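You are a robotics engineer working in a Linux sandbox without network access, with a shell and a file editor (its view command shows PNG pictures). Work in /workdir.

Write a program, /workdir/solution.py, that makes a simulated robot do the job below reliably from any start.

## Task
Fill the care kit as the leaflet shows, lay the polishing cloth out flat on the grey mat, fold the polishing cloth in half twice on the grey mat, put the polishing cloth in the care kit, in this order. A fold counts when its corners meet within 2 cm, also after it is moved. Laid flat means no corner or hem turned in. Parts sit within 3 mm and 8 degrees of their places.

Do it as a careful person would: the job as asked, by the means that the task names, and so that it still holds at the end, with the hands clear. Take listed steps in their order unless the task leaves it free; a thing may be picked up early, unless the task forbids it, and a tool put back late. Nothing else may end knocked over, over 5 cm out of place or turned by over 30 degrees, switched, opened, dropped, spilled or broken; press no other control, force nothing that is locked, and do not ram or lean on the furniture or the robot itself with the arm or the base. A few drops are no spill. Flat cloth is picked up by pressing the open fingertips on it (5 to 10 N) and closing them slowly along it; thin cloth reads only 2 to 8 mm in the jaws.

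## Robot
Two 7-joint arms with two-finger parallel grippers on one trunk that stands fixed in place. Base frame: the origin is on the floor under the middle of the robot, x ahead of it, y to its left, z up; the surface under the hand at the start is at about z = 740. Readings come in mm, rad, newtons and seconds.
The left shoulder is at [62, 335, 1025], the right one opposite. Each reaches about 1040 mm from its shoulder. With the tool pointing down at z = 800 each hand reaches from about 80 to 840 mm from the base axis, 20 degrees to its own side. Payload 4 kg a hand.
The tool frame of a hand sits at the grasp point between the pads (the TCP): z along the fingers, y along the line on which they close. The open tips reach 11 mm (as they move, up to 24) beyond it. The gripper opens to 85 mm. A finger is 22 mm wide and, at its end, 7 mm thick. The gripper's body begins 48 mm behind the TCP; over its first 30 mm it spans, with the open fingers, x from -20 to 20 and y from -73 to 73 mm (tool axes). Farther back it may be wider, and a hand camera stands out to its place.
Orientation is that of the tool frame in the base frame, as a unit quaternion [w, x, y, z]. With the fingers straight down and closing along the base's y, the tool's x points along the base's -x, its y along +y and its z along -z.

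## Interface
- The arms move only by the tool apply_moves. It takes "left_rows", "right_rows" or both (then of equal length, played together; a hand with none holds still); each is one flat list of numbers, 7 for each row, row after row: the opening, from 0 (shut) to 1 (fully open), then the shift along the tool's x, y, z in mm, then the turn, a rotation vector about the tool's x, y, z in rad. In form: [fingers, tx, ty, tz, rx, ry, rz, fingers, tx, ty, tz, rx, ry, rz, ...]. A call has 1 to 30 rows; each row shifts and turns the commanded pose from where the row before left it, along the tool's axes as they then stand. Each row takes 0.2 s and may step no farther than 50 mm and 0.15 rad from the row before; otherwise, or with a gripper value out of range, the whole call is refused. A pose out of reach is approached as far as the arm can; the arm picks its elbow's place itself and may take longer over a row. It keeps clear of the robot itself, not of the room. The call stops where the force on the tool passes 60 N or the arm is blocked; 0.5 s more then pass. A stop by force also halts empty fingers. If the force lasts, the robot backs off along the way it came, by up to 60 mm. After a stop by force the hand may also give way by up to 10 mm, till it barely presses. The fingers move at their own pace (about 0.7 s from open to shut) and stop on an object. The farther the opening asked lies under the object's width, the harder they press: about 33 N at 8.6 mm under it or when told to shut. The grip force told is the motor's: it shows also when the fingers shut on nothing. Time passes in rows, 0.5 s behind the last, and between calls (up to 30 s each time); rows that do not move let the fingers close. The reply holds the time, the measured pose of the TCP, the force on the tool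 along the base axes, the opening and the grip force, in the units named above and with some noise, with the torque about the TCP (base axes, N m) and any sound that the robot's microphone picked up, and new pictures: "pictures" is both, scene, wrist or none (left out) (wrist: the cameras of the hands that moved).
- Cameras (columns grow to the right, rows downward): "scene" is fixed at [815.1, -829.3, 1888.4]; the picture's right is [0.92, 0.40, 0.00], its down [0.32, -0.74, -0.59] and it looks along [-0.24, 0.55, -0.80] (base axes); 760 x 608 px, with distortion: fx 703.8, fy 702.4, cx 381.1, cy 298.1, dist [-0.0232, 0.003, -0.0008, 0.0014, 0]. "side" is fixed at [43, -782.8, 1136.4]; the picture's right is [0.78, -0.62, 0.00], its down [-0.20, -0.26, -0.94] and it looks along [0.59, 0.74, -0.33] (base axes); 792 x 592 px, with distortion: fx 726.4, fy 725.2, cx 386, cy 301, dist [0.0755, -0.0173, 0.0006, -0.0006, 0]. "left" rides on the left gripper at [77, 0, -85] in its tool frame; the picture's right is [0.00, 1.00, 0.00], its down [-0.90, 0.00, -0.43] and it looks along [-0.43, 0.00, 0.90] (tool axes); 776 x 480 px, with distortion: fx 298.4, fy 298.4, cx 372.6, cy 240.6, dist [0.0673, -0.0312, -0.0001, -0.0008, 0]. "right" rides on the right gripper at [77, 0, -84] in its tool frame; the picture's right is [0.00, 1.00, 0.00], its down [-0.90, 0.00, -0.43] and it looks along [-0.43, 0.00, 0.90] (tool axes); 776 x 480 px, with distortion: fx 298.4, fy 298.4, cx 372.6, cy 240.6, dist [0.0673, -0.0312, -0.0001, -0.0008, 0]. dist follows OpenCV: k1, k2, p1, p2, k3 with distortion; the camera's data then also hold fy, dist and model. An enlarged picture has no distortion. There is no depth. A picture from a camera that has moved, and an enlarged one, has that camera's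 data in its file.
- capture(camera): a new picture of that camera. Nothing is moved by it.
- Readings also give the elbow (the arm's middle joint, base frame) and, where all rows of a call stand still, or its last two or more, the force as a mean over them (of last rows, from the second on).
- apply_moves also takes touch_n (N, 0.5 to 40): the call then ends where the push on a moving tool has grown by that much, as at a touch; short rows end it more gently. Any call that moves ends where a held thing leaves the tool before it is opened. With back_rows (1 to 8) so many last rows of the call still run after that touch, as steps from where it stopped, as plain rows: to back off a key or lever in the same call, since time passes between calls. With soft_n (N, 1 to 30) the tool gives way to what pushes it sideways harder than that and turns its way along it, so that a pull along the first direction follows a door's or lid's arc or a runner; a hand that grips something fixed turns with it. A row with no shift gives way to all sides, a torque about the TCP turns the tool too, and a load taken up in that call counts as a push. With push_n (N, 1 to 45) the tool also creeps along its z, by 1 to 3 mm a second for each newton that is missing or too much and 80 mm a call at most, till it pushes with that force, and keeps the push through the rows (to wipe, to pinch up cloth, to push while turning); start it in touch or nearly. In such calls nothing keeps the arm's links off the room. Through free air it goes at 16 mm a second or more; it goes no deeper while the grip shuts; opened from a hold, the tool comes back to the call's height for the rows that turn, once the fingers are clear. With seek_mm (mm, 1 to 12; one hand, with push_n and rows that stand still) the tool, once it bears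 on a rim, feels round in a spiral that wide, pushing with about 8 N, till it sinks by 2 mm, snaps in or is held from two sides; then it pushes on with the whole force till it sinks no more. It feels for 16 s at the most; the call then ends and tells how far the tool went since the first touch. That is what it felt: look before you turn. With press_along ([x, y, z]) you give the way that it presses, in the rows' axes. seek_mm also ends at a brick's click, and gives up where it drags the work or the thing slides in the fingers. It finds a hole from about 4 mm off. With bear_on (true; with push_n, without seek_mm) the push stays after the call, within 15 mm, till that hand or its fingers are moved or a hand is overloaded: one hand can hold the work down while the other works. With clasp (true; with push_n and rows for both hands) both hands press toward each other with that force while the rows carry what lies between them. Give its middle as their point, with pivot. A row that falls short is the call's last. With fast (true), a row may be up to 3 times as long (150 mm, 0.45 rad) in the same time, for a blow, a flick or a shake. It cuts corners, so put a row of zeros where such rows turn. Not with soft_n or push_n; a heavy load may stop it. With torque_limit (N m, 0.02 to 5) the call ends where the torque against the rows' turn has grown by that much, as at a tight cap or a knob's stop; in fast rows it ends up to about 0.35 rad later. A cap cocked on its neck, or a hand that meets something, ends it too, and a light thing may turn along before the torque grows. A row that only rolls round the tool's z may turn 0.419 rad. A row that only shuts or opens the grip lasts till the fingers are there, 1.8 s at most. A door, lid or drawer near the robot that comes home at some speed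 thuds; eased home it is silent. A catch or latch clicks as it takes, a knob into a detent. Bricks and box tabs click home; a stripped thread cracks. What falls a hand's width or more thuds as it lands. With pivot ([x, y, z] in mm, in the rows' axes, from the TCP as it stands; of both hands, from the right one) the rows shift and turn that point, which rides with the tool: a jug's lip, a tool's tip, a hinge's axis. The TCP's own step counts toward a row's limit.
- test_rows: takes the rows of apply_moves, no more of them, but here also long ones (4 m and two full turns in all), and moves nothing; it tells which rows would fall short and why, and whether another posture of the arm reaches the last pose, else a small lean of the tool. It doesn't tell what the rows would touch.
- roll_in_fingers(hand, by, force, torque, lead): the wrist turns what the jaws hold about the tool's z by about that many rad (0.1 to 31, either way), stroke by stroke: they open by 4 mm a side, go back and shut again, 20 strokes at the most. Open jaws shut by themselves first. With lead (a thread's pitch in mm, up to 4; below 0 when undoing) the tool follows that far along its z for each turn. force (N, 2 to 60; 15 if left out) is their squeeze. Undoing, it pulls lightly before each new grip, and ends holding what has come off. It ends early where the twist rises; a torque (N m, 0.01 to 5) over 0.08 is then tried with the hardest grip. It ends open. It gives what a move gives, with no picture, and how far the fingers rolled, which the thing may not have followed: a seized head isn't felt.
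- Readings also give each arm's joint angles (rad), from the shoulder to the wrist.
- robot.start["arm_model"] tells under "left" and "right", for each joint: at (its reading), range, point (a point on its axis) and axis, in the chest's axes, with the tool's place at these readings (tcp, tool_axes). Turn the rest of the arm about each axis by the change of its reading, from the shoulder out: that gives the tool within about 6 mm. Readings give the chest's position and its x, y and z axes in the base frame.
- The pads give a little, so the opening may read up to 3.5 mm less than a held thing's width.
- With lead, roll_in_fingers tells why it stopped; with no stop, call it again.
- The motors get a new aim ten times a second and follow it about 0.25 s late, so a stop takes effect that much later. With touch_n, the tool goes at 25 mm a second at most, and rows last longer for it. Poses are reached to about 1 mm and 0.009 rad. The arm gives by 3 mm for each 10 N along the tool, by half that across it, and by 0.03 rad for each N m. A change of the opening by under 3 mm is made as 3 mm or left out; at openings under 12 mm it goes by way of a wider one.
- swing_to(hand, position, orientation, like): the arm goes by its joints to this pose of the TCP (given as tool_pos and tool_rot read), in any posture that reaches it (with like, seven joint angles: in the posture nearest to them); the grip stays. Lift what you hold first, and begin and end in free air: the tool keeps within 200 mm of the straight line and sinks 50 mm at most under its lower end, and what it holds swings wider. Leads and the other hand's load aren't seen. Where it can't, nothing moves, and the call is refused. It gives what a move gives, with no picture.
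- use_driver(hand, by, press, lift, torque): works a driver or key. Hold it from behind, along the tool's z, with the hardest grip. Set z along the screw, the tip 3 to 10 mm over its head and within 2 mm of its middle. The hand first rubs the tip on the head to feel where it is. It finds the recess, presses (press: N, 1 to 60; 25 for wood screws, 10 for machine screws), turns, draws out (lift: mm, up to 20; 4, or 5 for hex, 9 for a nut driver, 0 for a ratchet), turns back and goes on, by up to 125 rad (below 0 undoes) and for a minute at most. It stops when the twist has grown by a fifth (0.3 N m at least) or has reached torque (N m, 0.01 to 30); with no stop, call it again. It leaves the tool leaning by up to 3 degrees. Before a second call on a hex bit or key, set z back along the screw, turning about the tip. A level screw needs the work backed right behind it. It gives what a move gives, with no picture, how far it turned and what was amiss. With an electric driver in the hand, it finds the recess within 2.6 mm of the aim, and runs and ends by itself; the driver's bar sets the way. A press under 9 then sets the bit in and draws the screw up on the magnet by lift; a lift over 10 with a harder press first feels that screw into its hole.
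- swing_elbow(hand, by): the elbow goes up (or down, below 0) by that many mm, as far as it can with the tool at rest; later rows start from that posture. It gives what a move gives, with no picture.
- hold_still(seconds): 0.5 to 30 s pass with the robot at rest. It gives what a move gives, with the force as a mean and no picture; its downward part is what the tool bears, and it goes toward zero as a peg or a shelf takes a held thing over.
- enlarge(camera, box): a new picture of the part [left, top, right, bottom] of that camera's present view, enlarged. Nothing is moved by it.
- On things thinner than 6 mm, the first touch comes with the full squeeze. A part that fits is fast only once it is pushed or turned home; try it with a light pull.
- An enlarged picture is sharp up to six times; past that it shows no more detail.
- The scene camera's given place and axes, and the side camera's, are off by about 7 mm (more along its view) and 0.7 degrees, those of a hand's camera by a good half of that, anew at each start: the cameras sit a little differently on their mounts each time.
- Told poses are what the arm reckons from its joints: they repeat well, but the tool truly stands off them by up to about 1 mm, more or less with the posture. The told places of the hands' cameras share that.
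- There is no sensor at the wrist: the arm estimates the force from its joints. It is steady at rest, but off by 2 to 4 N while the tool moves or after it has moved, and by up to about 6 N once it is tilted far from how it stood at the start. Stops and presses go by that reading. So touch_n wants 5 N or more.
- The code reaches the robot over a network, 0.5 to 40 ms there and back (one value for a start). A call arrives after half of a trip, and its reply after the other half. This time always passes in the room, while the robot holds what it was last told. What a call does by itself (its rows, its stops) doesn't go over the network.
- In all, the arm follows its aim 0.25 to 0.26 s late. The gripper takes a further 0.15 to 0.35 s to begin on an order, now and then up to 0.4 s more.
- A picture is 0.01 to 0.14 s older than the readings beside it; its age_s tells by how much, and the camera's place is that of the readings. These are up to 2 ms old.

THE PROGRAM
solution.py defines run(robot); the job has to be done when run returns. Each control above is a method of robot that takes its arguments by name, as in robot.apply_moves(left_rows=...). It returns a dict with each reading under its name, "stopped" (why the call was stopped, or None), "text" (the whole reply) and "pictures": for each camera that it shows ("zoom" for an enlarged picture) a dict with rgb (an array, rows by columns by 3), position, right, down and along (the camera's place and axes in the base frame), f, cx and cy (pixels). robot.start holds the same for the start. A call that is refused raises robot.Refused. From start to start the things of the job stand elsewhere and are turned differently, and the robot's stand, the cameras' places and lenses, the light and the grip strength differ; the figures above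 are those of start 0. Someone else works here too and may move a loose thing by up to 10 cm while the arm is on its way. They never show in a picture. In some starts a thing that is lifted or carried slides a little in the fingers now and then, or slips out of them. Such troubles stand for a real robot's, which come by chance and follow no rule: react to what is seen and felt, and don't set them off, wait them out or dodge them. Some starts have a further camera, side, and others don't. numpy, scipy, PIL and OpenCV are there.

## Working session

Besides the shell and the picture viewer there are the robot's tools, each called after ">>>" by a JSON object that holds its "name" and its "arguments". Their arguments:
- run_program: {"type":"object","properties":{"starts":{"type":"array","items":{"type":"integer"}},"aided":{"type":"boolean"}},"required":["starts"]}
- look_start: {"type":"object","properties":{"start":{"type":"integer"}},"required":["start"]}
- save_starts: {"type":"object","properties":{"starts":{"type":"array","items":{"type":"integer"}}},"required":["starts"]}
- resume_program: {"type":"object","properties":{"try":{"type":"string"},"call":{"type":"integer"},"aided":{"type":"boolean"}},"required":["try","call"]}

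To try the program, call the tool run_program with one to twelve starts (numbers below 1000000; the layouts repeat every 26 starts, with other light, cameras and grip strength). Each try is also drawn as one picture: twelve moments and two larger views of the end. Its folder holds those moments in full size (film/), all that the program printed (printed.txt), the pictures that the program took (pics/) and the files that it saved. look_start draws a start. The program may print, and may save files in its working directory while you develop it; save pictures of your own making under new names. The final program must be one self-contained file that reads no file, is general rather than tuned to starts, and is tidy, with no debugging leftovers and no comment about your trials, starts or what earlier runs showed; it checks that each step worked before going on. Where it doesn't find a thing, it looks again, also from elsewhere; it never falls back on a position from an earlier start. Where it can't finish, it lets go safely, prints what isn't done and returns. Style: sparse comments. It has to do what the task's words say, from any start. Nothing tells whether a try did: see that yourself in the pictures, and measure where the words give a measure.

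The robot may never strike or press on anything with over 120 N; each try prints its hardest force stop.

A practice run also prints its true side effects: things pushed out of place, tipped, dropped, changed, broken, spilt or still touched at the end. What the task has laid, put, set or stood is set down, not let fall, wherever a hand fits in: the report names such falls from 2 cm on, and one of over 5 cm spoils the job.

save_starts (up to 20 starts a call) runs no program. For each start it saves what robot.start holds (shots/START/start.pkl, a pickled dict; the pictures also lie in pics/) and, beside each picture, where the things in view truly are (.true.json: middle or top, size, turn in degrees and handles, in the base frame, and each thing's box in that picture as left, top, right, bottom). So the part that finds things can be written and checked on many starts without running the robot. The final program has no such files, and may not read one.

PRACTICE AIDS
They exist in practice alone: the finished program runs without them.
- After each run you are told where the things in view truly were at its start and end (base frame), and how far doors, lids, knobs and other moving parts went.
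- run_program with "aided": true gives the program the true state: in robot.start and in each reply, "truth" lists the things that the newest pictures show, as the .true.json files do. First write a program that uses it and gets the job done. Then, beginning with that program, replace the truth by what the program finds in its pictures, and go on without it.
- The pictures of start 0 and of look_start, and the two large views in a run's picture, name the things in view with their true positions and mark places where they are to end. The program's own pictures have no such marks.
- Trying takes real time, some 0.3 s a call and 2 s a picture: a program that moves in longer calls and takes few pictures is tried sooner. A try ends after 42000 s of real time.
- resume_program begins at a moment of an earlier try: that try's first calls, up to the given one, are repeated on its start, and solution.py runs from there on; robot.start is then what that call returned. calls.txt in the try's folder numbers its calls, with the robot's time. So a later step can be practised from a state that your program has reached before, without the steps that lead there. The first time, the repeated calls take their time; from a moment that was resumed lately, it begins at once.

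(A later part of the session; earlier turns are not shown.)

```bash
cd /workdir; cat src/h_cloth.py
```

```text
# ---------------------------------------------------------------- handling the cloth

LEANING, UPRIGHT = {"left": 26, "right": 22}, {"left": 44, "right": 2}


def abreast(points, azimuth, tilt=0.0, width=0.0, leans=LEANING):
    """Both hands leaning toward each other, closing along the azimuth, tilted that way too."""
    return {hand: touching(point, turn(heading(azimuth - 90), tilt) @ aim(azimuth - 90 * SIDE[hand], leans[hand]), width)
            for hand, point in points.items()}


def either_side(centre, azimuth, half):
    return {hand: centre + heading(azimuth + 90) * SIDE[hand] * half for hand in HANDS}


class Folder:
    """A fold is made by pinching both ends of its line, lifting, and drawing the hanging halves down flat."""

    CORNER_PINCH = 38

    def __init__(self, arms, mat, kit):
        self.arms, self.mat, self.kit = arms, mat, kit
        self.chance = np.random.default_rng(0)
        self.last_area, self.stage = 0.0, 0

    def look(self, *legs, azimuth=0.0):
        back = max(-120, 510 - self.mat.x)
        above = {hand: Pose(self.mat.at(back, SIDE[hand] * 115, TABLE + 260), aim(0, 22), 85) for hand in HANDS}
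        views = self.arms.look(*legs, above)
        self.arms.ease()
        return Outline(views.values(), self.mat.at(z=CLOTH + 1), azimuth)

    def on_mat(self, cloth):
        return abs(self.mat.local(cloth.points)).max() < MAT_HALF + 10

    def in_kit(self, cloth):
        x, y = self.kit.local(cloth.points).T
        return -260 < x.min() and x.max() < -INSERT_HALF[0] and abs(y).max() < INSERT_HALF[1]

    def aside(self, hand):
        return {hand: Pose(self.mat.at(-110, SIDE[hand] * 430, TABLE + 260), aim(0, 20), 85)}

    def lifted(self, height, hands=HANDS):
        return {hand: self.arms.moved(hand, UP * height) for hand in hands}

    def pinch(self, grip, width, *approach, press=3.2, pace=6):
        """Presses the open tips on the cloth and shuts them slowly; grip(height, opening) gives the poses."""
        arms, hands = self.arms, list(grip(0, 0))
        closing = np.linspace(width, 13, int((width - 13) / pace) + 1)[1:]
        arms.go(*approach, grip(14, width))
        arms.go(*(grip(z, width) for z in (5, 0, -press, -press)), *(grip(-press, w) for w in closing), grip(-2, 0), grip(-2, 0))
        return all(arms.holds(hand) for hand in hands)

    def plough(self, pins, azimuth, widths, thickness, leans):
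        """Each hand's far finger pins the cloth while its near one slides along the mat and pushes the edge up against it."""
        most = max(widths.values())

        def grip(z, w):
            poses = {}
            for hand, pin in pins.items():
                own = min(w, widths[hand])
                tilt = math.degrees(math.asin(thickness / (max(own, 14) + 6)))
                poses.update(abreast({hand: pin - heading(azimuth) * own / 2 + UP * z}, azimuth, tilt, own, leans))
            return poses

        beside = {hand: pose._replace(place=pose.place + heading(azimuth + 90) * SIDE[hand] * 30) for hand, pose in grip(110, most).items()}
        if not self.pinch(grip, most, beside, grip(45, most), press=3, pace=4):
            raise Slipped("an edge was missed")

    def unpinch(self, grip, width):
        """Opens the tips on the cloth, which smooths the pleat out again."""
        openings = [0, 0, *np.linspace(0, width, int(width / 10) + 1)[1:], width, width]
        self.arms.go(*(grip(-1.4, w) for w in openings), *(grip(z, width) for z in (4, 13, 31)))

    # Laying flat

    def corner_grip(self, hand, tip, sense):
        """Pinch point, closing direction and tool axes at a tip, or None where the hand can't work."""
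        edge = bearing(tip.inward) + 25 * sense
        point = tip.place + heading(edge) * 31.5 + heading(edge - 90 * sense) * 12
        x, y = self.mat.local(point)
        azimuth = wrap(edge + 90 * SIDE[hand])
        lean = least_lean(hand, point + UP * 40, azimuth, 20 if x > 110 else 10)
        axes = aim(azimuth, lean)
        if abs(azimuth) > 80 or lean > 50 or not (-215 < x < 175 and -175 < y < 330 and in_reach(hand, touching(point, axes))):
            return None
        return point, heading(edge), axes

    def best_edge(self, cloth):
        """The two tips most likely to be neighbouring corners that the hands can take side by side."""
        best, tips = (4.0, None), cloth.tips()
        for first in tips:
            for last in tips:
                rim = len(cloth.between(first.index, last.index))
                way = last.place - first.place
                if not (rim < 345 and norm(way) > 190 and abs(way[1]) > 0.55 * norm(way)):
                    continue
                sense = int(np.sign(way[1]))
                ends = dict(zip(HANDS, (last, first)[::sense]))
                grips = {hand: self.corner_grip(hand, ends[hand], sense * SIDE[hand]) for hand in HANDS}
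                passed = sum(tip.angle < 110 for tip in tips if 0 < (tip.index - first.index) % len(cloth.points) < rim - 1)
                doubt = (abs(rim - 290) / 25 + max(0, rim - norm(way) - 45) / 15 + abs(way[0]) / 150 + passed
                         + sum(max(0, abs(tip.angle - 90) - 8) for tip in ends.values()) / 20)
                if all(grips.values()) and doubt < best[0]:
                    best = doubt, grips
        return best[1]

    def spread(self, grips):
        """Lifts the cloth by one edge, pulls that taut and draws the cloth down over the mat."""
        arms, mat, width = self.arms, self.mat, self.CORNER_PINCH
        span = norm(grips["left"][0] - grips["right"][0])
        drift = np.clip((span - 232) / 2 / width, 0, 0.5)

        def grip(z, w):
            return {hand: touching(point + edge * drift * (width - w) + UP * z, axes, w) for hand, (point, edge, axes) in grips.items()}

        def apart(x, z, half, lean=20, w=0):
            return {hand: touching(mat.at(x, SIDE[hand] * half, TABLE + z), aim(mat.yaw, lean), w) for hand in HANDS}

        if not self.pinch(grip, width, grip(100, width)):
            raise Slipped("a corner was missed")
        half = min(span / 2, 94)
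        arms.go(self.lifted(40), apart(-70, 220, half - 4), apart(-170, 305, half), {**apart(-170, 305, half), "rows": 3}, holding=HANDS)
        slack = arms.tension()
        while half < 118 and arms.tension() - slack < 3:
            half += 3
            arms.go(apart(-170, 305, half), {**apart(-170, 305, half), "rows": 2}, holding=HANDS)
        lean = max(least_lean(hand, mat.at(120, SIDE[hand] * (half + 25), TABLE + 30), mat.yaw, 20) for hand in HANDS)
        arms.go(apart(-165, 275, half), apart(-60, 170, half), apart(40, 70, half), apart(95, 16, half, lean),
                {**apart(120, 6, half, lean), "step": 10}, step=35, holding=HANDS)
        self.unpinch(lambda z, w: apart(120, z, half + w / 2, lean, w), width + 12)

    def stroke(self, strokes, depth=1.8):
        """Draws the shut fingertips over the cloth; strokes: hand -> (start, shift)."""
        axes = {hand: aim(0, max(least_lean(hand, point + UP * 30, 0, 12) for point in (start, start + shift)))
                for hand, (start, shift) in strokes.items()}
        rows = 3 + int(max(norm(shift) for _, shift in strokes.values()) / 10)

        def at(share, z):
            return {hand: touching(start + shift * share + UP * z, axes[hand], 0) for hand, (start, shift) in strokes.items()}

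        self.arms.go(at(0, 25), {**at(0, -depth), "step": 9}, at(0, -depth), {**at(1, -depth), "rows": rows}, at(1, -depth),
                     {**at(1, 25), "step": 10})

    def tug(self, cloth, ahead):
        """Pulls the far (1) or near (-1) corners outward, each by what its two sides lack."""
        left, right = cloth.ends(ahead)
        across, lack = unit(left - right), max(0, CLOTH_SIZE + 1 - norm(left - right))
        out = np.cross(across, UP) * ahead
        self.stroke({hand: (corner - out * 9 - across * SIDE[hand] * 11,
                            across * SIDE[hand] * lack / 2 + out * np.clip(CLOTH_SIZE - 2 - length, 2, 24))
                     for hand, corner, length in zip(HANDS, (left, right), cloth.lengths[[0, 2]])})

    def trail(self, hand):
        """Lets the cloth hang from one hand and draws it down along the mat's diagonal."""
        arms, other = self.arms, HANDS[hand == "left"]
        end, way = self.mat.at(105, SIDE[hand] * 115, CLOTH), heading(SIDE[hand] * 45)
        azimuth = -SIDE[hand] * 30

        def at(back, z, w=0):
            point = end - way * (back - w / 2) + UP * z
            return {hand: touching(point, aim(azimuth, least_lean(hand, level(point, CLOTH + max(z, 40)), azimuth, 15 + int(z / 16))), w)}

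        high = max(arms.goal[hand].place[2], TABLE + 200)
        arms.go({other: Pose(level(arms.goal[other].place, high))}, self.aside(other))
        arms.go({hand: Pose(level(arms.goal[hand].place, high))}, at(340, 330), at(380, 410), {**at(380, 410), "rows": 3},
                at(250, 270), at(60, 65), at(20, 16), {**at(0, 5), "step": 10}, step=35, holding=[hand])
        self.unpinch(lambda z, w: at(0, z, w), self.CORNER_PINCH + 8)

    def shake_out(self, cloth):
        """Hangs the cloth from one tip, which undoes its folds."""
        options = [(hand, grip) for tip in cloth.tips() for hand in HANDS for sense in (1, -1)
                   for grip in [self.corner_grip(hand, tip, sense)] if grip]
        x, y = self.kit.local(cloth.centre)
        if y < 115:
            hand, point = "right", self.kit.at(np.clip(x, -220, -85), np.clip(y, -55, 55), KIT_FLOOR + 2)
            axes = aim(self.kit.yaw, 10)
        elif options:
            hand, (point, _, axes) = options[self.chance.integers(len(options))]
        else:
            hand, point = "left", cloth.centre
            axes = aim(0, least_lean(hand, point + UP * 40, 0, 20))

        def grip(z, w):
            return {hand: touching(point + UP * z, axes, w)}

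        width = self.CORNER_PINCH - self.chance.integers(12)
        self.arms.go(self.aside(HANDS[hand == "left"]))
        if not self.pinch(grip, width, grip(120, width)):
            raise Slipped("the cloth was missed")
        self.trail(hand)

    def put_down(self):
        """After a mishap: lays down whatever still hangs in a hand."""
        arms = self.arms
        held = [hand for hand in HANDS if arms.goal[hand].width < 1 and arms.holds(hand)]
        arms.go({hand: Pose(width=20) for hand in HANDS if hand not in held[:1]}, {hand: Pose() for hand in HANDS})
        if held:
            self.trail(held[0])
        arms.go(self.lifted(60))

    def smooth(self, cloth):
        """Works the ripples out of a cloth that lies open, for as long as that helps."""
        for _ in range(5):
            if not (cloth.is_open() and self.on_mat(cloth)):
                break
            if cloth.lengths[3] < 290:
                self.tug(cloth, 1)
            elif cloth.lengths[1] < 292:
                self.tug(cloth, -1)
            elif cloth.lengths.min() < 287:
                self.tug(cloth, 1 if self.mat.local(cloth.corners)[:, 0].min() < -172 else -1)
            else:
                break
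            before, cloth = cloth, self.look()
            if cloth.area < before.area + (0 if cloth.area > 0.92 else 0.035):
                break
        return cloth

    def flatten(self, cloth):
        """One round: spreads the cloth by an edge or, where that has stopped helping, shakes it out."""
        grips, before, self.last_area = self.best_edge(cloth), self.last_area, 0.0
        if grips and (cloth.area > before + 0.04 or cloth.area > 0.75):
            self.spread(grips)
            self.last_area = cloth.area
        else:
            self.shake_out(cloth)
        return self.smooth(self.look())

    # Folding

    def lay(self, grip, length, lead):
        """Draws the hanging fold down; grip(distance from the end, height, share of the way) gives the poses."""
        self.arms.go(grip(length + lead, length + 6, 0), grip(length + lead * 0.55, length - 16, 0.1), grip(length - 4, length - 26, 0.2),
                     grip(length / 2 + 2, 0.43 * length, 0.55), grip(15, 10, 1), {**grip(0, 4, 1), "step": 10}, step=20, holding=HANDS)

        def opened(back, z):
            return {hand: pose._replace(width=14) for hand, pose in grip(back, z, 1).items()}

        self.arms.go({**opened(0, 8), "rows": 3}, {**opened(-34, 24), "step": 12}, opened(-20, 120))

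    def lay_square(self, end, azimuth, half, length, lead, most_tilt, clearance):
        way = heading(azimuth)

        def tilts(centre):
            return [tilt for tilt in range(0, 56, 2) if all(
                in_reach(*item) for item in abreast(either_side(centre, azimuth, half), azimuth, tilt).items())] or [30]

        first = min(tilts(end + way * (length + lead) + UP * (length + clearance)))
        last = min(most_tilt, max(tilts(end - way * 34 + UP * 20)))

        def grip(back, z, share):
            return abreast(either_side(end + way * back + UP * z, azimuth, half), azimuth, first + (last - first) * share)

        self.arms.go(grip(length + lead, length + clearance, 0), step=30, holding=HANDS)
        self.lay(grip, length, lead)

    def fold_once(self, cloth, width=42):
        """Gives the outline of the strip."""
        arms, mat = self.arms, self.mat
        near, far = cloth.middle(1), cloth.middle(3)
        way = unit(far - near)
        points = {"left": far - way * 13, "right": near + way * 13}
        lean = least_lean("left", points["left"] + UP * 100, bearing(way), 10)
        leans = {"left": lean, "right": max(5, lean - 22)}

        def grip(z, w):
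            return {hand: touching(points[hand] + UP * z, aim(bearing(way), leans[hand]), w) for hand in HANDS}

        beside = {hand: pose._replace(place=pose.place + vec(0, SIDE[hand] * 100, 0)) for hand, pose in grip(140, width).items()}
        if not self.pinch(grip, width, beside, grip(60, width)):
            raise Slipped("an edge was missed")
        half, drag = min(137.5, norm(points["left"] - points["right"]) / 2 + 3), np.interp(mat.x, (565, 615), (-79, -70))
        end = vec(mat.x - np.interp(mat.x, (565, 615), (30, 43)), np.clip(70, mat.y - 5, mat.y + 120), CLOTH)
        tilts = {"left": (25, 42), "right": (0, 32)}

        def hang(back, z, share):
            return {hand: touching(point, turn(heading(drag - 90), np.interp(share, (0, 1), tilts[hand])) @ aim(drag + 90, leans[hand]))
                    for hand, point in either_side(end + heading(drag) * back + UP * z, drag, half).items()}

        arms.go(self.lifted(110), hang(182, 150, 0), step=35, holding=HANDS)
        self.lay(hang, 132, 50)
        return self.look({hand: arms.moved(hand, vec(0, SIDE[hand] * 80, 40)) for hand in HANDS}, azimuth=drag + 90)

    def fold_twice(self, strip):
        """Draws the strip within reach and lays its near end on the far one; gives the outline of the square."""
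        arms, mat, deep = self.arms, self.mat, {"left": 34, "right": 46}
        point, along = strip.line(2)
        frame = Frame(*point[:2], bearing(along))
        x, y = frame.local(strip.points).T
        close = y[x < x.min() + 40]
        lanes = {"left": close.max() - 17, "right": close.min() + 14}
        pins = {hand: frame.at(x[abs(y - lanes[hand]) < 8].min() + deep[hand], lanes[hand]) for hand in HANDS}
        self.plough(pins, frame.yaw, {hand: deep[hand] + 12 for hand in HANDS}, 2.0, UPRIGHT)
        views = arms.look({hand: arms.moved(hand, UP * 50 + along * 15) for hand in HANDS}, step=15, holding=HANDS, free=False)
        beneath = Chart(frame.at(x[y < close.min() + 60].min() + 26, close.min() + 45), (10, 35), 1.0, frame.yaw)
        self.note(f"beneath {cloth_mask(views.values(), beneath).mean():.2f}")

        end = Frame(min(675, mat.x + 60), np.clip(20, mat.y - 60, mat.y + 60) - 75, 0)

        def at(x, z, share, width=0, ahead=0):
            """Both hands; with the whole share of the way gone, the held end is due at x."""
            points = {hand: end.at(x + ahead - (deep[hand] - 3 * (hand == "left")) * share, lanes[hand] - close.min(), CLOTH + z) for hand in HANDS}
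            return abreast(points, end.yaw, 0, width, UPRIGHT)

        views = arms.look(at(-255, 75, -0.4), at(-205, 100, -0.2), at(-150, 112, 0), step=20, holding=HANDS, free=False)
        chart = Chart(end.at(0, 75, CLOTH + 1), (110, 150), 1.0)
        points = chart.points[cloth_mask(views.values(), chart) > 0]
        if not len(points):
            raise Slipped("the strip's far end is not to be seen")
        tips = [points[np.argmax(points @ heading(SIDE[hand] * 45))] for hand in HANDS]
        end = Frame(*tips[1][:2], bearing(tips[0] - tips[1]) - 90)
        x, y = end.local(points).T
        end = Frame(*end.at(x[y < 30].max(), y[x > -30].min())[:2], end.yaw)
        self.note(f"tail {np.round(end)}")
        arms.go(at(-71, 60, 0.6), at(-18, 20, 1), {**at(-3, 7, 1), "step": 8}, step=20, holding=HANDS)

        # The far fingers open and brush on, which unrolls the end that was pushed up.
        arms.go(*(at(-3, 7, 1, w, w / 4) for w in (14, 28, 42, 56, 56, 56)))
        self.note("open")
        arms.go(at(-3, 5.5, 1, 56, 14), {**at(-3, 5.5, 1, 56, 88), "step": 10}, at(-3, 12, 1, 56, 88))
        return self.look(self.lifted(30), {hand: arms.moved(hand, vec(0, SIDE[hand] * 40, 90)) for hand in HANDS}, azimuth=end.yaw)

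    def note(self, tag):
        pass

    def look_in_kit(self):
        arms = self.arms
        views = [arms.look({**self.aside("left"), "right": Pose(self.kit.at(-190, y, TABLE + 220), aim(self.kit.yaw, 25), 85)})["right"] for y in (70, -70)]
        self.kit = track_kit(views, self.kit, []) or self.kit
        return views

    def stow(self, square, pin=46, half=58):
        """Hangs the square from its folded edge, which holds all layers, and draws it down into the kit."""
        arms = self.arms
        self.look_in_kit()
        point, across = square.line(1)
        frame = Frame(*point[:2], bearing(across) + 90)
        x, y = frame.local(square.points).T
        centre = (y[x < pin].min() + y[x < pin].max()) / 2
        self.plough(either_side(frame.at(pin, centre), frame.yaw, half), frame.yaw, dict.fromkeys(HANDS, pin + 14), 4.2, LEANING)
        length = CLOTH_SIZE / 2 - pin
        arms.go({hand: arms.moved(hand, heading(frame.yaw) * 40 + UP * (length + 42)) for hand in HANDS}, step=30, holding=HANDS)
        self.note("hang")
        self.lay_square(self.kit.at(-192, 0, KIT_FLOOR + 1), self.kit.yaw, half, length, 30, 28, 45)
        arms.go(self.lifted(60))
        return Outline(self.look_in_kit(), self.kit.at(-150, 0, KIT_FLOOR + 2), self.kit.yaw)

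    def reached(self, stage, cloth):
        """The cloth is as it should be after that many steps."""
        shape = (None, cloth.is_flat, cloth.is_strip, cloth.is_square, cloth.is_square)[stage]
        return stage == 0 or shape() and (self.in_kit if stage == 4 else self.on_mat)(cloth)

    def put_away(self):
        """Takes the steps in turn; one that fails is tried again or, if it has spoilt the shape, all are."""
        steps, cloth = (self.flatten, self.fold_once, self.fold_twice, self.stow), self.look()
        for _ in range(60):
            try:
                cloth = steps[self.stage](cloth)
            except (Slipped, Blocked):
                self.put_down()
                cloth = self.look(azimuth=cloth.azimuth * (self.stage > 0))
            if self.reached(self.stage + 1, cloth):
                self.stage += 1
            elif not self.reached(self.stage, cloth):
                self.stage, self.last_area = 0, 0.0
            if self.stage == len(steps):
                return
        raise Trouble("the cloth would not take its shape")
```

```bash
cd /workdir; cat src/f_arms.py src/e_cloth_sight.py
```

```text
# ---------------------------------------------------------------- motion

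SHOULDER = {"left": vec(62, 335, 1025), "right": vec(62, -335, 1025)}
WRIST, WRIST_RANGE = 309.5, (285, 706)
EASY_JOINTS = [-0.3, 0.5, -0.8, 1.8, 0.6, 0.9, -0.9]

Pose = namedtuple("Pose", "place axes width", defaults=(None, None, None))


class Blocked(Trouble):
    """A move was stopped by force or fell short."""


class Slipped(Trouble):
    """What was held is no longer in the fingers."""


def touching(point, axes, width=0.0):
    """The pose that puts the lowest edge of the fingertips at the point."""
    rise = 11 * abs(axes[2, 0]) + (width / 2 + 5) * abs(axes[2, 1])
    shift = level(axes[:, 0]) * 6 * np.clip(axes[2, 0] * 4, -1, 1)
    return Pose(point - axes[:, 2] * tip_length(width) + UP * rise + shift, axes, width)


def stretch(hand, pose):
    return norm(pose.place - WRIST * pose.axes[:, 2] - SHOULDER[hand])


def in_reach(hand, pose):
    return WRIST_RANGE[0] < stretch(hand, pose) < WRIST_RANGE[1]


def least_lean(hand, point, azimuth, least):
    return next((lean for lean in range(least, 60, 2) if stretch(hand, touching(point, aim(azimuth, lean))) < WRIST_RANGE[1]), 60)


class Arms:
    """Moves the hands through legs: dicts of hand -> Pose, with optional "step" (mm a row) and "rows"."""

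    def __init__(self, robot):
        self.robot, self.reply = robot, robot.start
        self.mounts = {hand: np.zeros(6) for hand in HANDS}
        self.goal = {hand: self.pose(hand) for hand in HANDS}

    def read(self, hand, name):
        return self.reply[f"{hand}_{name}"]

    def pose(self, hand):
        w, x, y, z = self.read(hand, "tool_rot")
        return Pose(vec(*self.read(hand, "tool_pos")), Rotation.from_quat([x, y, z, w]).as_matrix(),
                    min(self.read(hand, "grip_width"), 85.0))

    def moved(self, hand, shift, width=None):
        return Pose(self.goal[hand].place + shift, None, width)

    def split(self, legs, step):
        now = {hand: self.goal[hand] for hand in HANDS if any(hand in leg for leg in legs)}
        path = []
        for leg in legs:
            end = {hand: Pose(*(a if b is None else b for a, b in zip(now[hand], leg.get(hand, Pose())))) for hand in now}
            spin = {hand: Rotation.from_matrix(now[hand].axes.T @ end[hand].axes).as_rotvec() for hand in now}
            count = math.ceil(max([leg.get("rows", 1)] + [norm(v) / 0.14 for v in spin.values()]
                                  + [norm(end[hand].place - now[hand].place) / leg.get("step", step) for hand in now]))
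            for s in np.arange(1, count + 1) / count:
                path.append({hand: Pose(a.place + (end[hand].place - a.place) * s,
                                        a.axes @ Rotation.from_rotvec(spin[hand] * s).as_matrix(),
                                        a.width + (end[hand].width - a.width) * s) for hand, a in now.items()})
            now = end
        return path

    def rows(self, path):
        rows = {}
        for hand in path[0]:
            last, flat = self.goal[hand], []
            for pose in (entry[hand] for entry in path):
                flat += [np.clip(pose.width / 85, 0, 1), *(last.axes.T @ (pose.place - last.place)),
                         *Rotation.from_matrix(last.axes.T @ pose.axes).as_rotvec()]
                last = pose
            rows[hand + "_rows"] = [float(v) for v in flat]
        return rows

    def resync(self, hands, exact):
        """Takes the measured pose for the commanded one; unless exact, only where they clearly differ."""
        for hand in hands:
            goal, now = self.goal[hand], self.pose(hand)
            turned = Rotation.from_matrix(goal.axes.T @ now.axes).magnitude() > 0.015
            self.goal[hand] = Pose(now.place, now.axes if exact or turned else goal.axes, goal.width)

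    def go(self, *legs, step=45.0, holding=(), **options):
        """Plays the legs; True if they ran to the end, False if a touch ended them."""
        path, setbacks = self.split(legs, step), 0
        while path:
            batch = path[:30]
            self.reply = self.robot.apply_moves(**self.rows(batch), **options)
            self.goal.update(batch[-1])
            stopped = self.reply["stopped"] or ""
            short = re.search(r"out of reach.*?row (\d+)", self.reply["text"])
            if stopped or short or "push_n" in options:
                self.resync(batch[0], "now the measured" in self.reply["text"])
            row = re.search(r"row (\d+)", stopped) or short
            if stopped and row:
                for hand, pose in batch[min(int(row[1]), len(batch)) - 1].items():
                    self.goal[hand] = self.goal[hand]._replace(width=pose.width)
            for hand in holding:
                if not self.holds(hand):
                    raise Slipped(f"the {hand} hand lost its hold")
            if stopped and "left the tool" not in stopped:
                if "touch_n" in options or "push_n" in options:
                    return False
                raise Blocked(stopped)
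            if not row:
                path = path[30:]
                continue
            setbacks += 1
            if setbacks > 6:
                raise Blocked("a pose is out of reach")
            path = path[int(row[1]) - bool(stopped):]
            if path:
                path = self.split([path[0]], step) + path[1:]
        return True

    def holds(self, hand):
        """Shut fingers hold cloth if they stand apart at all; fingers round a part, if they press."""
        return self.read(hand, "grip_width") > 0.5 if self.goal[hand].width < 1 else self.read(hand, "finger_force") > 4

    def tension(self):
        return (self.read("right", "contact_force")[1] - self.read("left", "contact_force")[1]) / 2

    def look(self, *legs, free=True, **options):
        """Moves, lets the arms settle and gives the views of the hands that moved."""
        hands = [hand for hand in HANDS if any(hand in leg for leg in legs)]
        path = self.split(legs + ({hands[0]: Pose()},), options.pop("step", 45.0))
        if len(path) > 30:
            self.go(*path[:-1], **options)
            path = path[-1:]
        self.go(*path, pictures="wrist", **options)
        self.resync([hand for hand in hands if free and norm(self.pose(hand).place - self.goal[hand].place) > 2], False)
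        pictures = self.reply["pictures"]
        return {hand: View(pictures.get(hand) or self.robot.capture(camera=hand)["pictures"][hand],
                           self.mounts[hand], self.pose(hand)) for hand in hands}

    def at_ease(self, hand):
        """The elbow is up or a little out, and neither shoulder nor wrist is bent backward."""
        now, joints = self.pose(hand), self.read(hand, "joint angles")
        line = unit(now.place - WRIST * now.axes[:, 2] - SHOULDER[hand])
        out, elbow = unit(np.cross(UP, line)), self.read(hand, "elbow") - SHOULDER[hand]
        swivel = math.degrees(math.atan2(SIDE[hand] * elbow @ out, elbow @ np.cross(line, out)))
        return -15 < swivel < 45 and joints[1] > 0 and joints[5] > 0 and abs(joints[6] - EASY_JOINTS[6]) < 2

    def swing(self, hand, pose):
        """Takes the arm to the pose in its easy posture; False where it can't get there that way."""
        x, y, z, w = Rotation.from_matrix(pose.axes).as_quat().tolist()
        try:
            self.reply = self.robot.swing_to(hand=hand, position=pose.place.tolist(), orientation=[w, x, y, z], like=EASY_JOINTS)
        except self.robot.Refused:
            return False
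        self.goal[hand] = self.goal[hand]._replace(place=pose.place, axes=pose.axes)
        if self.reply["stopped"]:
            self.resync([hand], True)
        return not self.reply["stopped"]

    def ease(self):
        for hand in HANDS:
            if not self.at_ease(hand) and not self.swing(hand, self.goal[hand]):
                with contextlib.suppress(self.robot.Refused):
                    self.reply = self.robot.swing_elbow(hand=hand, by=400)

    def facing(self, hand, azimuth):
        """Legs that roll the upright hand to the azimuth by the way that unwinds the wrist."""
        now = bearing(self.goal[hand].axes[:, 0])
        wound = -SIDE[hand] * math.degrees(self.read(hand, "joint angles")[6])
        change = min((wrap(azimuth - now) + k for k in (0, 360, -360)), key=lambda c: abs(wound + c))
        return [{hand: Pose(None, aim(now + change * s))} for s in (0.5, 1)]


# ---------------------------------------------------------------- seeing the cloth

CLOTH, CLOTH_SIZE = TABLE + 1, 300.0

Tip = namedtuple("Tip", "place index angle inward")


def yellowness(rgb):
    return (rgb[..., :2].min(2) - rgb[..., 2]) / (rgb.max(2) + 10)


def cloth_mask(views, chart):
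    """Where every view that has a clear look shows yellow."""
    least = np.full(chart.points.shape[:2], np.inf)
    for view in views:
        tone = view.sample(yellowness(cv2.GaussianBlur(view.rgb, (0, 0), 0.7)), chart.points)
        least = np.minimum(least, np.where(view.sample(view.clear, chart.points) > 0.99, tone, np.inf))
    least[np.isinf(least)] = 0
    disc = cv2.getStructuringElement(cv2.MORPH_ELLIPSE, (11, 11))
    core = cv2.dilate(cv2.erode(np.uint8(least > 0.36), np.ones((3, 3))), disc, iterations=2)
    return cv2.morphologyEx(core & (least > 0.2), cv2.MORPH_CLOSE, disc)


class Outline:
    """The cloth's rim as seen from above: a point every millimetre, counter-clockwise."""

    def __init__(self, views, centre, azimuth=0.0):
        chart = Chart(centre, (340, 460), 1.0)
        rims = cv2.findContours(cloth_mask(views, chart), cv2.RETR_EXTERNAL, cv2.CHAIN_APPROX_NONE)[0]
        rim = max(rims, key=cv2.contourArea, default=None)
        self.area = 0.0 if rim is None else cv2.contourArea(rim) / CLOTH_SIZE ** 2
        if self.area < 0.04:
            raise Trouble("the cloth is not to be seen")
        rim = ndimage.gaussian_filter1d(rim[:, 0].astype(float), 1.2, axis=0, mode="wrap")
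        points = chart.place(rim[:, 1], rim[:, 0]) - UP
        if np.cross(points, np.roll(points, -1, 0))[:, 2].sum() < 0:
            points = points[::-1]
        run = np.cumsum(np.linalg.norm(points - np.roll(points, 1, 0), axis=1))
        self.points = np.stack([np.interp(np.arange(int(run[-1])), run, p, period=run[-1]) for p in points.T], 1)
        self.centre = self.points.mean(0)

        # Sides and corners of the box-like shape, from the far left corner round by the left side.
        self.azimuth = azimuth + wrap(cv2.minAreaRect(self.points[:, :2].astype(np.float32))[2] - azimuth, 90)
        ends = [int(np.argmax(self.points @ heading(self.azimuth + 45 + 90 * k))) for k in range(4)]
        self.corners = self.points[ends]
        self.sides = [self.between(a, b) for a, b in zip(ends, np.roll(ends, -1))]
        self.lengths = np.linalg.norm(self.corners - np.roll(self.corners, -1, 0), axis=1)

    def between(self, first, last):
        return np.roll(self.points, -first, 0)[:(last - first) % len(self.points) + 1]

    def middle(self, side):
        points = self.sides[side]
        return points[len(points) // 2]

    def tips(self, scale=18):
        ahead, behind = (np.roll(self.points, s, 0) - self.points for s in (-scale, scale))
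        angle = np.degrees(np.arctan2(np.cross(ahead, behind)[:, 2], (ahead * behind).sum(1))) % 360
        sharpest = ndimage.minimum_filter1d(angle, 2 * scale, mode="wrap")
        return [Tip(self.points[i], i, angle[i], unit(unit(ahead[i]) + unit(behind[i])))
                for i in np.flatnonzero((angle == sharpest) & (angle < 128))]

    def ends(self, ahead):
        """Left and right end of the far (1) or near (-1) edge; a ripple's tip stands out ahead, not aside."""
        return [self.points[np.argmax(self.points @ heading(self.azimuth + SIDE[hand] * (90 - 28 * ahead)))] for hand in HANDS]

    def line(self, side):
        """A point on the side's middle part and the unit vector along it."""
        points = self.sides[side]
        points = points[len(points) // 5:len(points) - len(points) // 5]
        return points.mean(0), unit(np.arange(len(points)) @ (points - points.mean(0)))

    def is_open(self):
        """All four corners are out; ripples may remain."""
        return self.area > 0.83 and self.lengths.min() > 225

    def is_sharp(self, corner):
        return any(tip.angle < 112 and norm(tip.place - self.corners[corner]) < 5 for tip in self.tips())

    def is_flat(self):
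        return self.area > 0.92 and self.lengths.min() > 277 and all(map(self.is_sharp, range(4)))

    def is_strip(self):
        """Halves that miss each other make the shape longer or wider."""
        return self.area > 0.44 and 280 < self.lengths[::2].min() and (self.lengths < (313, 158, 313, 158)).all()

    def is_square(self):
        return self.area > 0.2 and 125 < self.lengths.min() and (self.lengths < (165, 165, 165, 170)).all()
```

```bash
cd /workdir; cat src/a_base.py src/b_view.py src/c_site.py src/i_run.py
```

```text
"""Fill the care kit, spread the polishing cloth, fold it twice and lay it in the kit."""
import contextlib
import math
import re
from collections import namedtuple

import cv2
import numpy as np
from scipy import ndimage
from scipy.optimize import least_squares, minimize
from scipy.spatial.transform import Rotation

HANDS = ("left", "right")
SIDE = {"left": 1, "right": -1}
TABLE = 740.0
UP = np.array([0.0, 0.0, 1.0])


class Trouble(Exception):
    """A step that could not be done."""


def vec(*values):
    return np.array(values, float)


def norm(v):
    return float(np.linalg.norm(v))


def unit(v):
    return v / max(norm(v), 1e-9)


def level(p, z=0.0):
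    return vec(p[0], p[1], z)


def heading(degrees):
    return vec(math.cos(math.radians(degrees)), math.sin(math.radians(degrees)), 0)


def bearing(v):
    return math.degrees(math.atan2(v[1], v[0]))


def wrap(angle, period=360):
    return (angle + period / 2) % period - period / 2


def turn(axis, degrees):
    return Rotation.from_rotvec(unit(axis) * math.radians(degrees)).as_matrix()


def aim(azimuth=0.0, lean=0.0):
    """Tool axes with the camera on the azimuth side and the fingers leaning that way."""
    return Rotation.from_euler("ZY", [azimuth, -lean], degrees=True).as_matrix() @ np.diag([1.0, -1.0, -1.0])


def tip_length(width):
    return math.sqrt(57.15 ** 2 - (width / 2 - 6) ** 2) - 32.83


def circle(count):
    angles = np.arange(count) * 2 * math.pi / count
    return np.stack([np.cos(angles), np.sin(angles), np.zeros(count)], 1)


# ---------------------------------------------------------------- pictures

class View:
    """A picture with its camera; `mount` is the camera's (shared, refined) mounting error."""

    def __init__(self, picture, mount, tool=None):
        self.rgb = np.asarray(picture["rgb"], np.float32)
        self.focal = vec(picture["f"], picture.get("fy", picture["f"]))
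        self.centre = vec(picture["cx"], picture["cy"])
        self.dist = vec(*picture.get("dist", [0] * 5))
        self.told_place = vec(*picture["position"])
        self.told_axes = np.array([picture[k] for k in ("right", "down", "along")], float).T
        self.mount = mount
        self.clear = np.ones(self.rgb.shape[:2], np.float32)
        if tool is not None:
            self.hide_hand(*tool)

    def pose(self, mount=None):
        mount = self.mount if mount is None else mount
        return (self.told_place + self.told_axes @ mount[:3],
                self.told_axes @ Rotation.from_rotvec(mount[3:] / 300).as_matrix())

    def distort(self, x, y):
        k1, k2, p1, p2, k3 = self.dist
        r2 = np.minimum(x * x + y * y, 2.6)
        gain = 1 + r2 * (k1 + r2 * (k2 + r2 * k3))
        return (x * gain + 2 * p1 * x * y + p2 * (r2 + 2 * x * x),
                y * gain + p1 * (r2 + 2 * y * y) + 2 * p2 * x * y)

    def project(self, points):
        place, axes = self.pose()
        q = (points - place) @ axes
        depth = np.maximum(q[..., 2], 1.0)
        x, y = np.clip(q[..., 0] / depth, -20, 20), np.clip(q[..., 1] / depth, -20, 20)
        return np.stack(self.distort(x, y), -1) * self.focal + self.centre

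    def rays(self, pixels):
        seen = (pixels - self.centre) / self.focal
        ideal = seen.copy()
        for _ in range(12):
            ideal += seen - np.stack(self.distort(ideal[..., 0], ideal[..., 1]), -1)
        return np.concatenate([ideal, np.ones_like(ideal[..., :1])], -1)

    def hit(self, rays, z, mount=None):
        place, axes = self.pose(mount)
        way = rays @ axes.T
        return place + way * ((z - place[2]) / np.minimum(way[..., 2], -1e-3))[..., None]

    def pixel_size(self, points):
        place, axes = self.pose()
        return (points - place) @ axes[:, 2] / self.focal[0]

    def sample(self, image, points):
        """Values of an image of this view at a 2-D array of points in the room."""
        uv = self.project(points).astype(np.float32)
        return cv2.remap(image, uv[..., 0], uv[..., 1], cv2.INTER_LINEAR, borderValue=0)

    def hide(self, corners):
        outline = cv2.convexHull(np.clip(self.project(corners), -3000, 3000).astype(np.int32))
        cv2.fillConvexPoly(self.clear, outline, 0.0)

    def hide_hand(self, place, axes, width):
        tip, half = tip_length(width), width / 2
        boxes = [(22, -45, 45, -75, -50)]
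        for s in (1, -1):
            boxes += [(13, s * (half - 1.5), s * (half + 10), tip - 42, tip + 1.5),
                      (16, s * (half - 1.5), s * (half + 20), tip - 62, tip - 36),
                      (18, s * max(half - 18, 0), s * (half + 30), -75, tip - 54)]
        for x, y0, y1, z0, z1 in boxes:
            self.hide(place + np.array([[a, b, c] for a in (-x, x) for b in (y0, y1) for c in (z0, z1)]) @ axes.T)


class Chart:
    """A level grid of points; rows run along `yaw`, columns to the left of it."""

    def __init__(self, centre, half, cell, yaw=0.0):
        self.cell, self.ahead, self.left = cell, heading(yaw), heading(yaw + 90)
        self.origin = centre - self.ahead * half[0] - self.left * half[1]
        self.points = self.place(*np.mgrid[:int(2 * half[0] / cell) + 1, :int(2 * half[1] / cell) + 1])

    def place(self, row, col):
        return self.origin + self.cell * (np.multiply.outer(row, self.ahead) + np.multiply.outer(col, self.left))


def peak(image):
    return np.unravel_index(np.argmax(image), image.shape)


# ---------------------------------------------------------------- mat, kit, calibration

MAT_HALF = 200.0
INSERT_TOP, INSERT_HALF = TABLE + 20, (38.0, 108.0)
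KIT_FLOOR, KIT_RIM = TABLE + 5, TABLE + 26
SOCKETS = np.array([[0, 81.5, 14.5], [0, 25.7, 22.5], [0, -34.0, 16.5], [0, -83.8, 9.5]])   # x, y, radius


class Frame(namedtuple("Frame", "x y yaw")):
    """A level frame on the table."""

    def at(self, x=0.0, y=0.0, z=TABLE):
        return vec(self.x, self.y, z) + heading(self.yaw) * x + heading(self.yaw + 90) * y

    def local(self, points):
        d = points - vec(self.x, self.y, 0)
        return np.stack([d @ heading(self.yaw), d @ heading(self.yaw + 90)], -1)


def find_mat(views):
    """The grey square: the place where all sides step up to the brighter table."""
    best, n = (0, None), 100
    for yaw in range(-20, 21, 2):
        chart = Chart(vec(640, 0, TABLE), (480, 560), MAT_HALF * 2 / n, yaw)
        score = 0
        for view in views:
            tone = np.log(view.sample(view.rgb.max(2), chart.points) + 10)
            clear = cv2.erode(view.sample(view.clear, chart.points), np.ones((5, 5))) > 0.99
            for axis in (0, 1):
                step = (np.roll(tone, -2, axis) - np.roll(tone, 2, axis)) * clear
                down, up = (ndimage.uniform_filter1d(1.0 * ((s > 0.18) & (s < 0.8)), n - 6, 1 - axis) for s in (-step, step))
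                score += np.roll(down, n // 2, axis) + np.roll(up, -n // 2, axis) * (0.4, 1)[axis]
        score = ndimage.gaussian_filter(score, 2.5)
        score = score[n // 2:-n // 2, n // 2:-n // 2] / len(views)
        if score.max() > best[0]:
            row, col = peak(score)
            best = score.max(), Frame(*chart.place(row + n // 2, col + n // 2)[:2], yaw)
    return best[1] if best[0] > 0.7 else None


def find_kit(view, near, half, yaws=range(-30, 31, 5), empty=range(4)):
    """The light insert with its dark, empty sockets in the dark tray."""
    cell = 2.0
    x, y = np.mgrid[-90:INSERT_HALF[0] + 25:cell, -INSERT_HALF[1] - 24:INSERT_HALF[1] + 25:cell]
    model = np.float32((abs(x) < INSERT_HALF[0]) & (abs(y) < INSERT_HALF[1]))
    model[(x > INSERT_HALF[0] + 6) | (abs(y) > INSERT_HALF[1] + 6)] = 0.7
    for i, (sx, sy, radius) in enumerate(SOCKETS):
        model[np.hypot(x - sx, y - sy) < radius] = 0 if i in empty else 0.4
    model = cv2.GaussianBlur(model, (0, 0), 1)
    layers, best = np.dstack([view.rgb[..., :2].min(2), view.clear]), (0, None)
    for yaw in yaws:
        chart = Chart(level(near, INSERT_TOP), (half[0] + 90, half[1] + 132), cell, yaw)
        tone, clear = np.moveaxis(view.sample(layers, chart.points), 2, 0)
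        tone = np.where(clear > 0.99, tone, np.float32(0.7 * layers[..., 0].mean()))
        score = cv2.matchTemplate(tone + np.float32(np.indices(tone.shape).sum(0) % 2), model, cv2.TM_CCOEFF_NORMED)
        if score.max() > best[0]:
            row, col = peak(score)
            best = score.max(), Frame(*chart.place(row - x[0, 0] / cell, col - y[0, 0] / cell)[:2], yaw)
    return best[1] if best[0] > 0.55 else None


def mat_outline():
    """Edge points with their normals, which point to the brighter side; the leaflet may hide the far edge."""
    along = np.arange(-175, 176, 10.0)[:, None]
    normals = np.repeat(circle(4)[1:], len(along), 0)
    return normals * MAT_HALF + np.tile(along, (3, 1)) * np.cross(UP, normals) + UP * TABLE, normals


def kit_outline(empty=range(4)):
    along = np.arange(-95, 96, 6.0)[:, None] * vec(0, 1, 0)
    points, normals = [along + vec(-INSERT_HALF[0], 0, 0)], [np.tile(vec(1, 0, 0), (len(along), 1))]
    for x, y, radius in SOCKETS[list(empty)]:
        normals.append(circle(int(radius * 1.6)))
        points.append(vec(x, y, 0) + normals[-1] * radius)
    return np.vstack(points) + UP * INSERT_TOP, np.vstack(normals)


def trace_edges(view, frame, outline, span):
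    """Looks for the dark-to-bright step along each normal; gives the rays to those found."""
    axes = turn(UP, frame.yaw)
    points, normals = outline[0] @ axes.T + frame.at(z=0), outline[1] @ axes.T
    size = view.pixel_size(points)
    pitch = np.maximum(size / 2, span / 24)
    steps = np.arange(-30, 31)
    line = points[:, None] + normals[:, None] * (pitch[:, None] * steps)[..., None]
    tone = view.sample(view.rgb[..., 0], line)
    slope = ndimage.gaussian_filter1d(tone, 1.6, axis=1, order=1)
    reach = np.ceil(span / pitch)[:, None]
    k = np.argmax(np.where(abs(steps) <= reach, slope, -1e3), 1)
    rows = np.arange(len(k))
    a, b, c = (slope[rows, k + i] for i in (-1, 0, 1))
    dark, bright = tone[rows, k - 4], tone[rows, k + 4]
    clear = np.where(abs(steps) <= reach + 4, view.sample(view.clear, line), 1).min(1) > 0.99
    good = clear & (size > 0) & (b > a) & (b >= c) & (bright > 1.2 * dark + 5)
    offset = (steps[k] + (a - c) / np.minimum(2 * (a - 2 * b + c), -1e-6)) * pitch
    found = points + normals * offset[:, None]
    return view.rays(view.project(found[good])), outline[0][good], outline[1][good], size[good]


def edge_errors(view, frame, edges, mount=None):
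    rays, points, normals, size = edges
    seen = frame.local(view.hit(rays, points[:, 2], mount))
    return ((seen - points[:, :2]) * normals[:, :2]).sum(1) / size


def calibrate(views, mounts, mat, kit):
    """Fits the mat, the kit and both hand cameras' mounting errors to the edges in all views."""
    outlines = mat_outline(), kit_outline()
    x = vec(*mounts["left"], *mounts["right"], *mat, *kit, 0, 0)
    for spans in ((26, 10), (14, 7), (8, 5), (4, 2.5), (3, 2)):
        frames = Frame(*x[12:15]), Frame(*x[15:18])
        traces = [(HANDS.index(hand), view, i, trace_edges(view, frames[i], outlines[i], spans[i]))
                  for hand, view in views for i in (0, 1)]

        def errors(x):
            found = [edge_errors(view, Frame(*x[12 + 3 * i:15 + 3 * i]), edges, x[6 * h:6 * h + 6]) - x[18 + i] * (spans[0] < 5)
                     for h, view, i, edges in traces]
            return np.concatenate(found + [x[:12] / 6, x[18:]])

        fit = least_squares(errors, x, loss="cauchy", f_scale=spans[0] / 9, max_nfev=30)
        x = fit.x
        mounts["left"][:], mounts["right"][:] = x[:6], x[6:12]
    return Frame(*x[12:15]), Frame(*x[15:18]), float(np.median(abs(fit.fun)))


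def fit_kit(views, guess, empty):
    """The kit's frame near the guess, or None if the insert's edge and the empty sockets are not there."""
    outline, kit = kit_outline(empty), guess
    for span in (7, 3, 2):
        traces = [(view, trace_edges(view, kit, outline, span)) for view in views]

        def errors(x):
            return np.concatenate([edge_errors(view, Frame(*x), edges) for view, edges in traces] + [(x - guess) / 4])

        kit = Frame(*least_squares(errors, vec(*kit), loss="cauchy", f_scale=span / 3).x)
    found = np.concatenate([edges[2] for _, edges in traces])
    across = abs(outline[1][:, 1]) > 0.5
    return kit if len(found) > 20 and (abs(found[:, 1]) > 0.5).sum() >= 0.4 * across.sum() else None


def track_kit(views, kit, empty):
    """The kit is loose, so it is sought anew if it is not where it was."""
    found = fit_kit(views, kit, empty) if len(empty) else None
    for view in views:
        if found is None:
            guess = find_kit(view, kit.at(), (130, 130), kit.yaw + np.arange(-24, 25, 4), empty)
            found = guess and fit_kit(views, guess, empty)
    return found


# ---------------------------------------------------------------- the job

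def survey(arms):
    """Finds the mat and the kit and calibrates the hand cameras on them; gives both and the views taken."""
    for x, y, z in ((520, 230, 330), (580, 150, 380), (480, 320, 300), (600, 280, 400)):
        high = {hand: Pose(vec(x, SIDE[hand] * y, TABLE + z), aim(0, 28), 85) for hand in HANDS}
        for hand in HANDS:
            if not arms.swing(hand, high[hand]):
                arms.go({hand: Pose(level(arms.goal[hand].place, TABLE + 320))}, *arms.facing(hand, 0))
        views = arms.look(high)
        mat, kit = find_mat(list(views.values())), find_kit(views["right"], vec(700, -300, 0), (250, 250))
        if mat is None or kit is None:
            continue
        views = list(views.items())
        for azimuth, y, z in ((-60, 40, 230), (60, -20, 150)):
            views += arms.look({"right": Pose(kit.at(-110, y, TABLE + 150), aim(azimuth, 25)),
                                "left": Pose(mat.at(-110, 200 + azimuth, TABLE + z), aim(-azimuth, 25))}).items()
        mat, kit, error = calibrate(views, arms.mounts, mat, kit)
        if error < 0.8:
            return mat, kit, [view for _, view in views]
    raise Trouble("the mat and the kit are not to be seen")
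```

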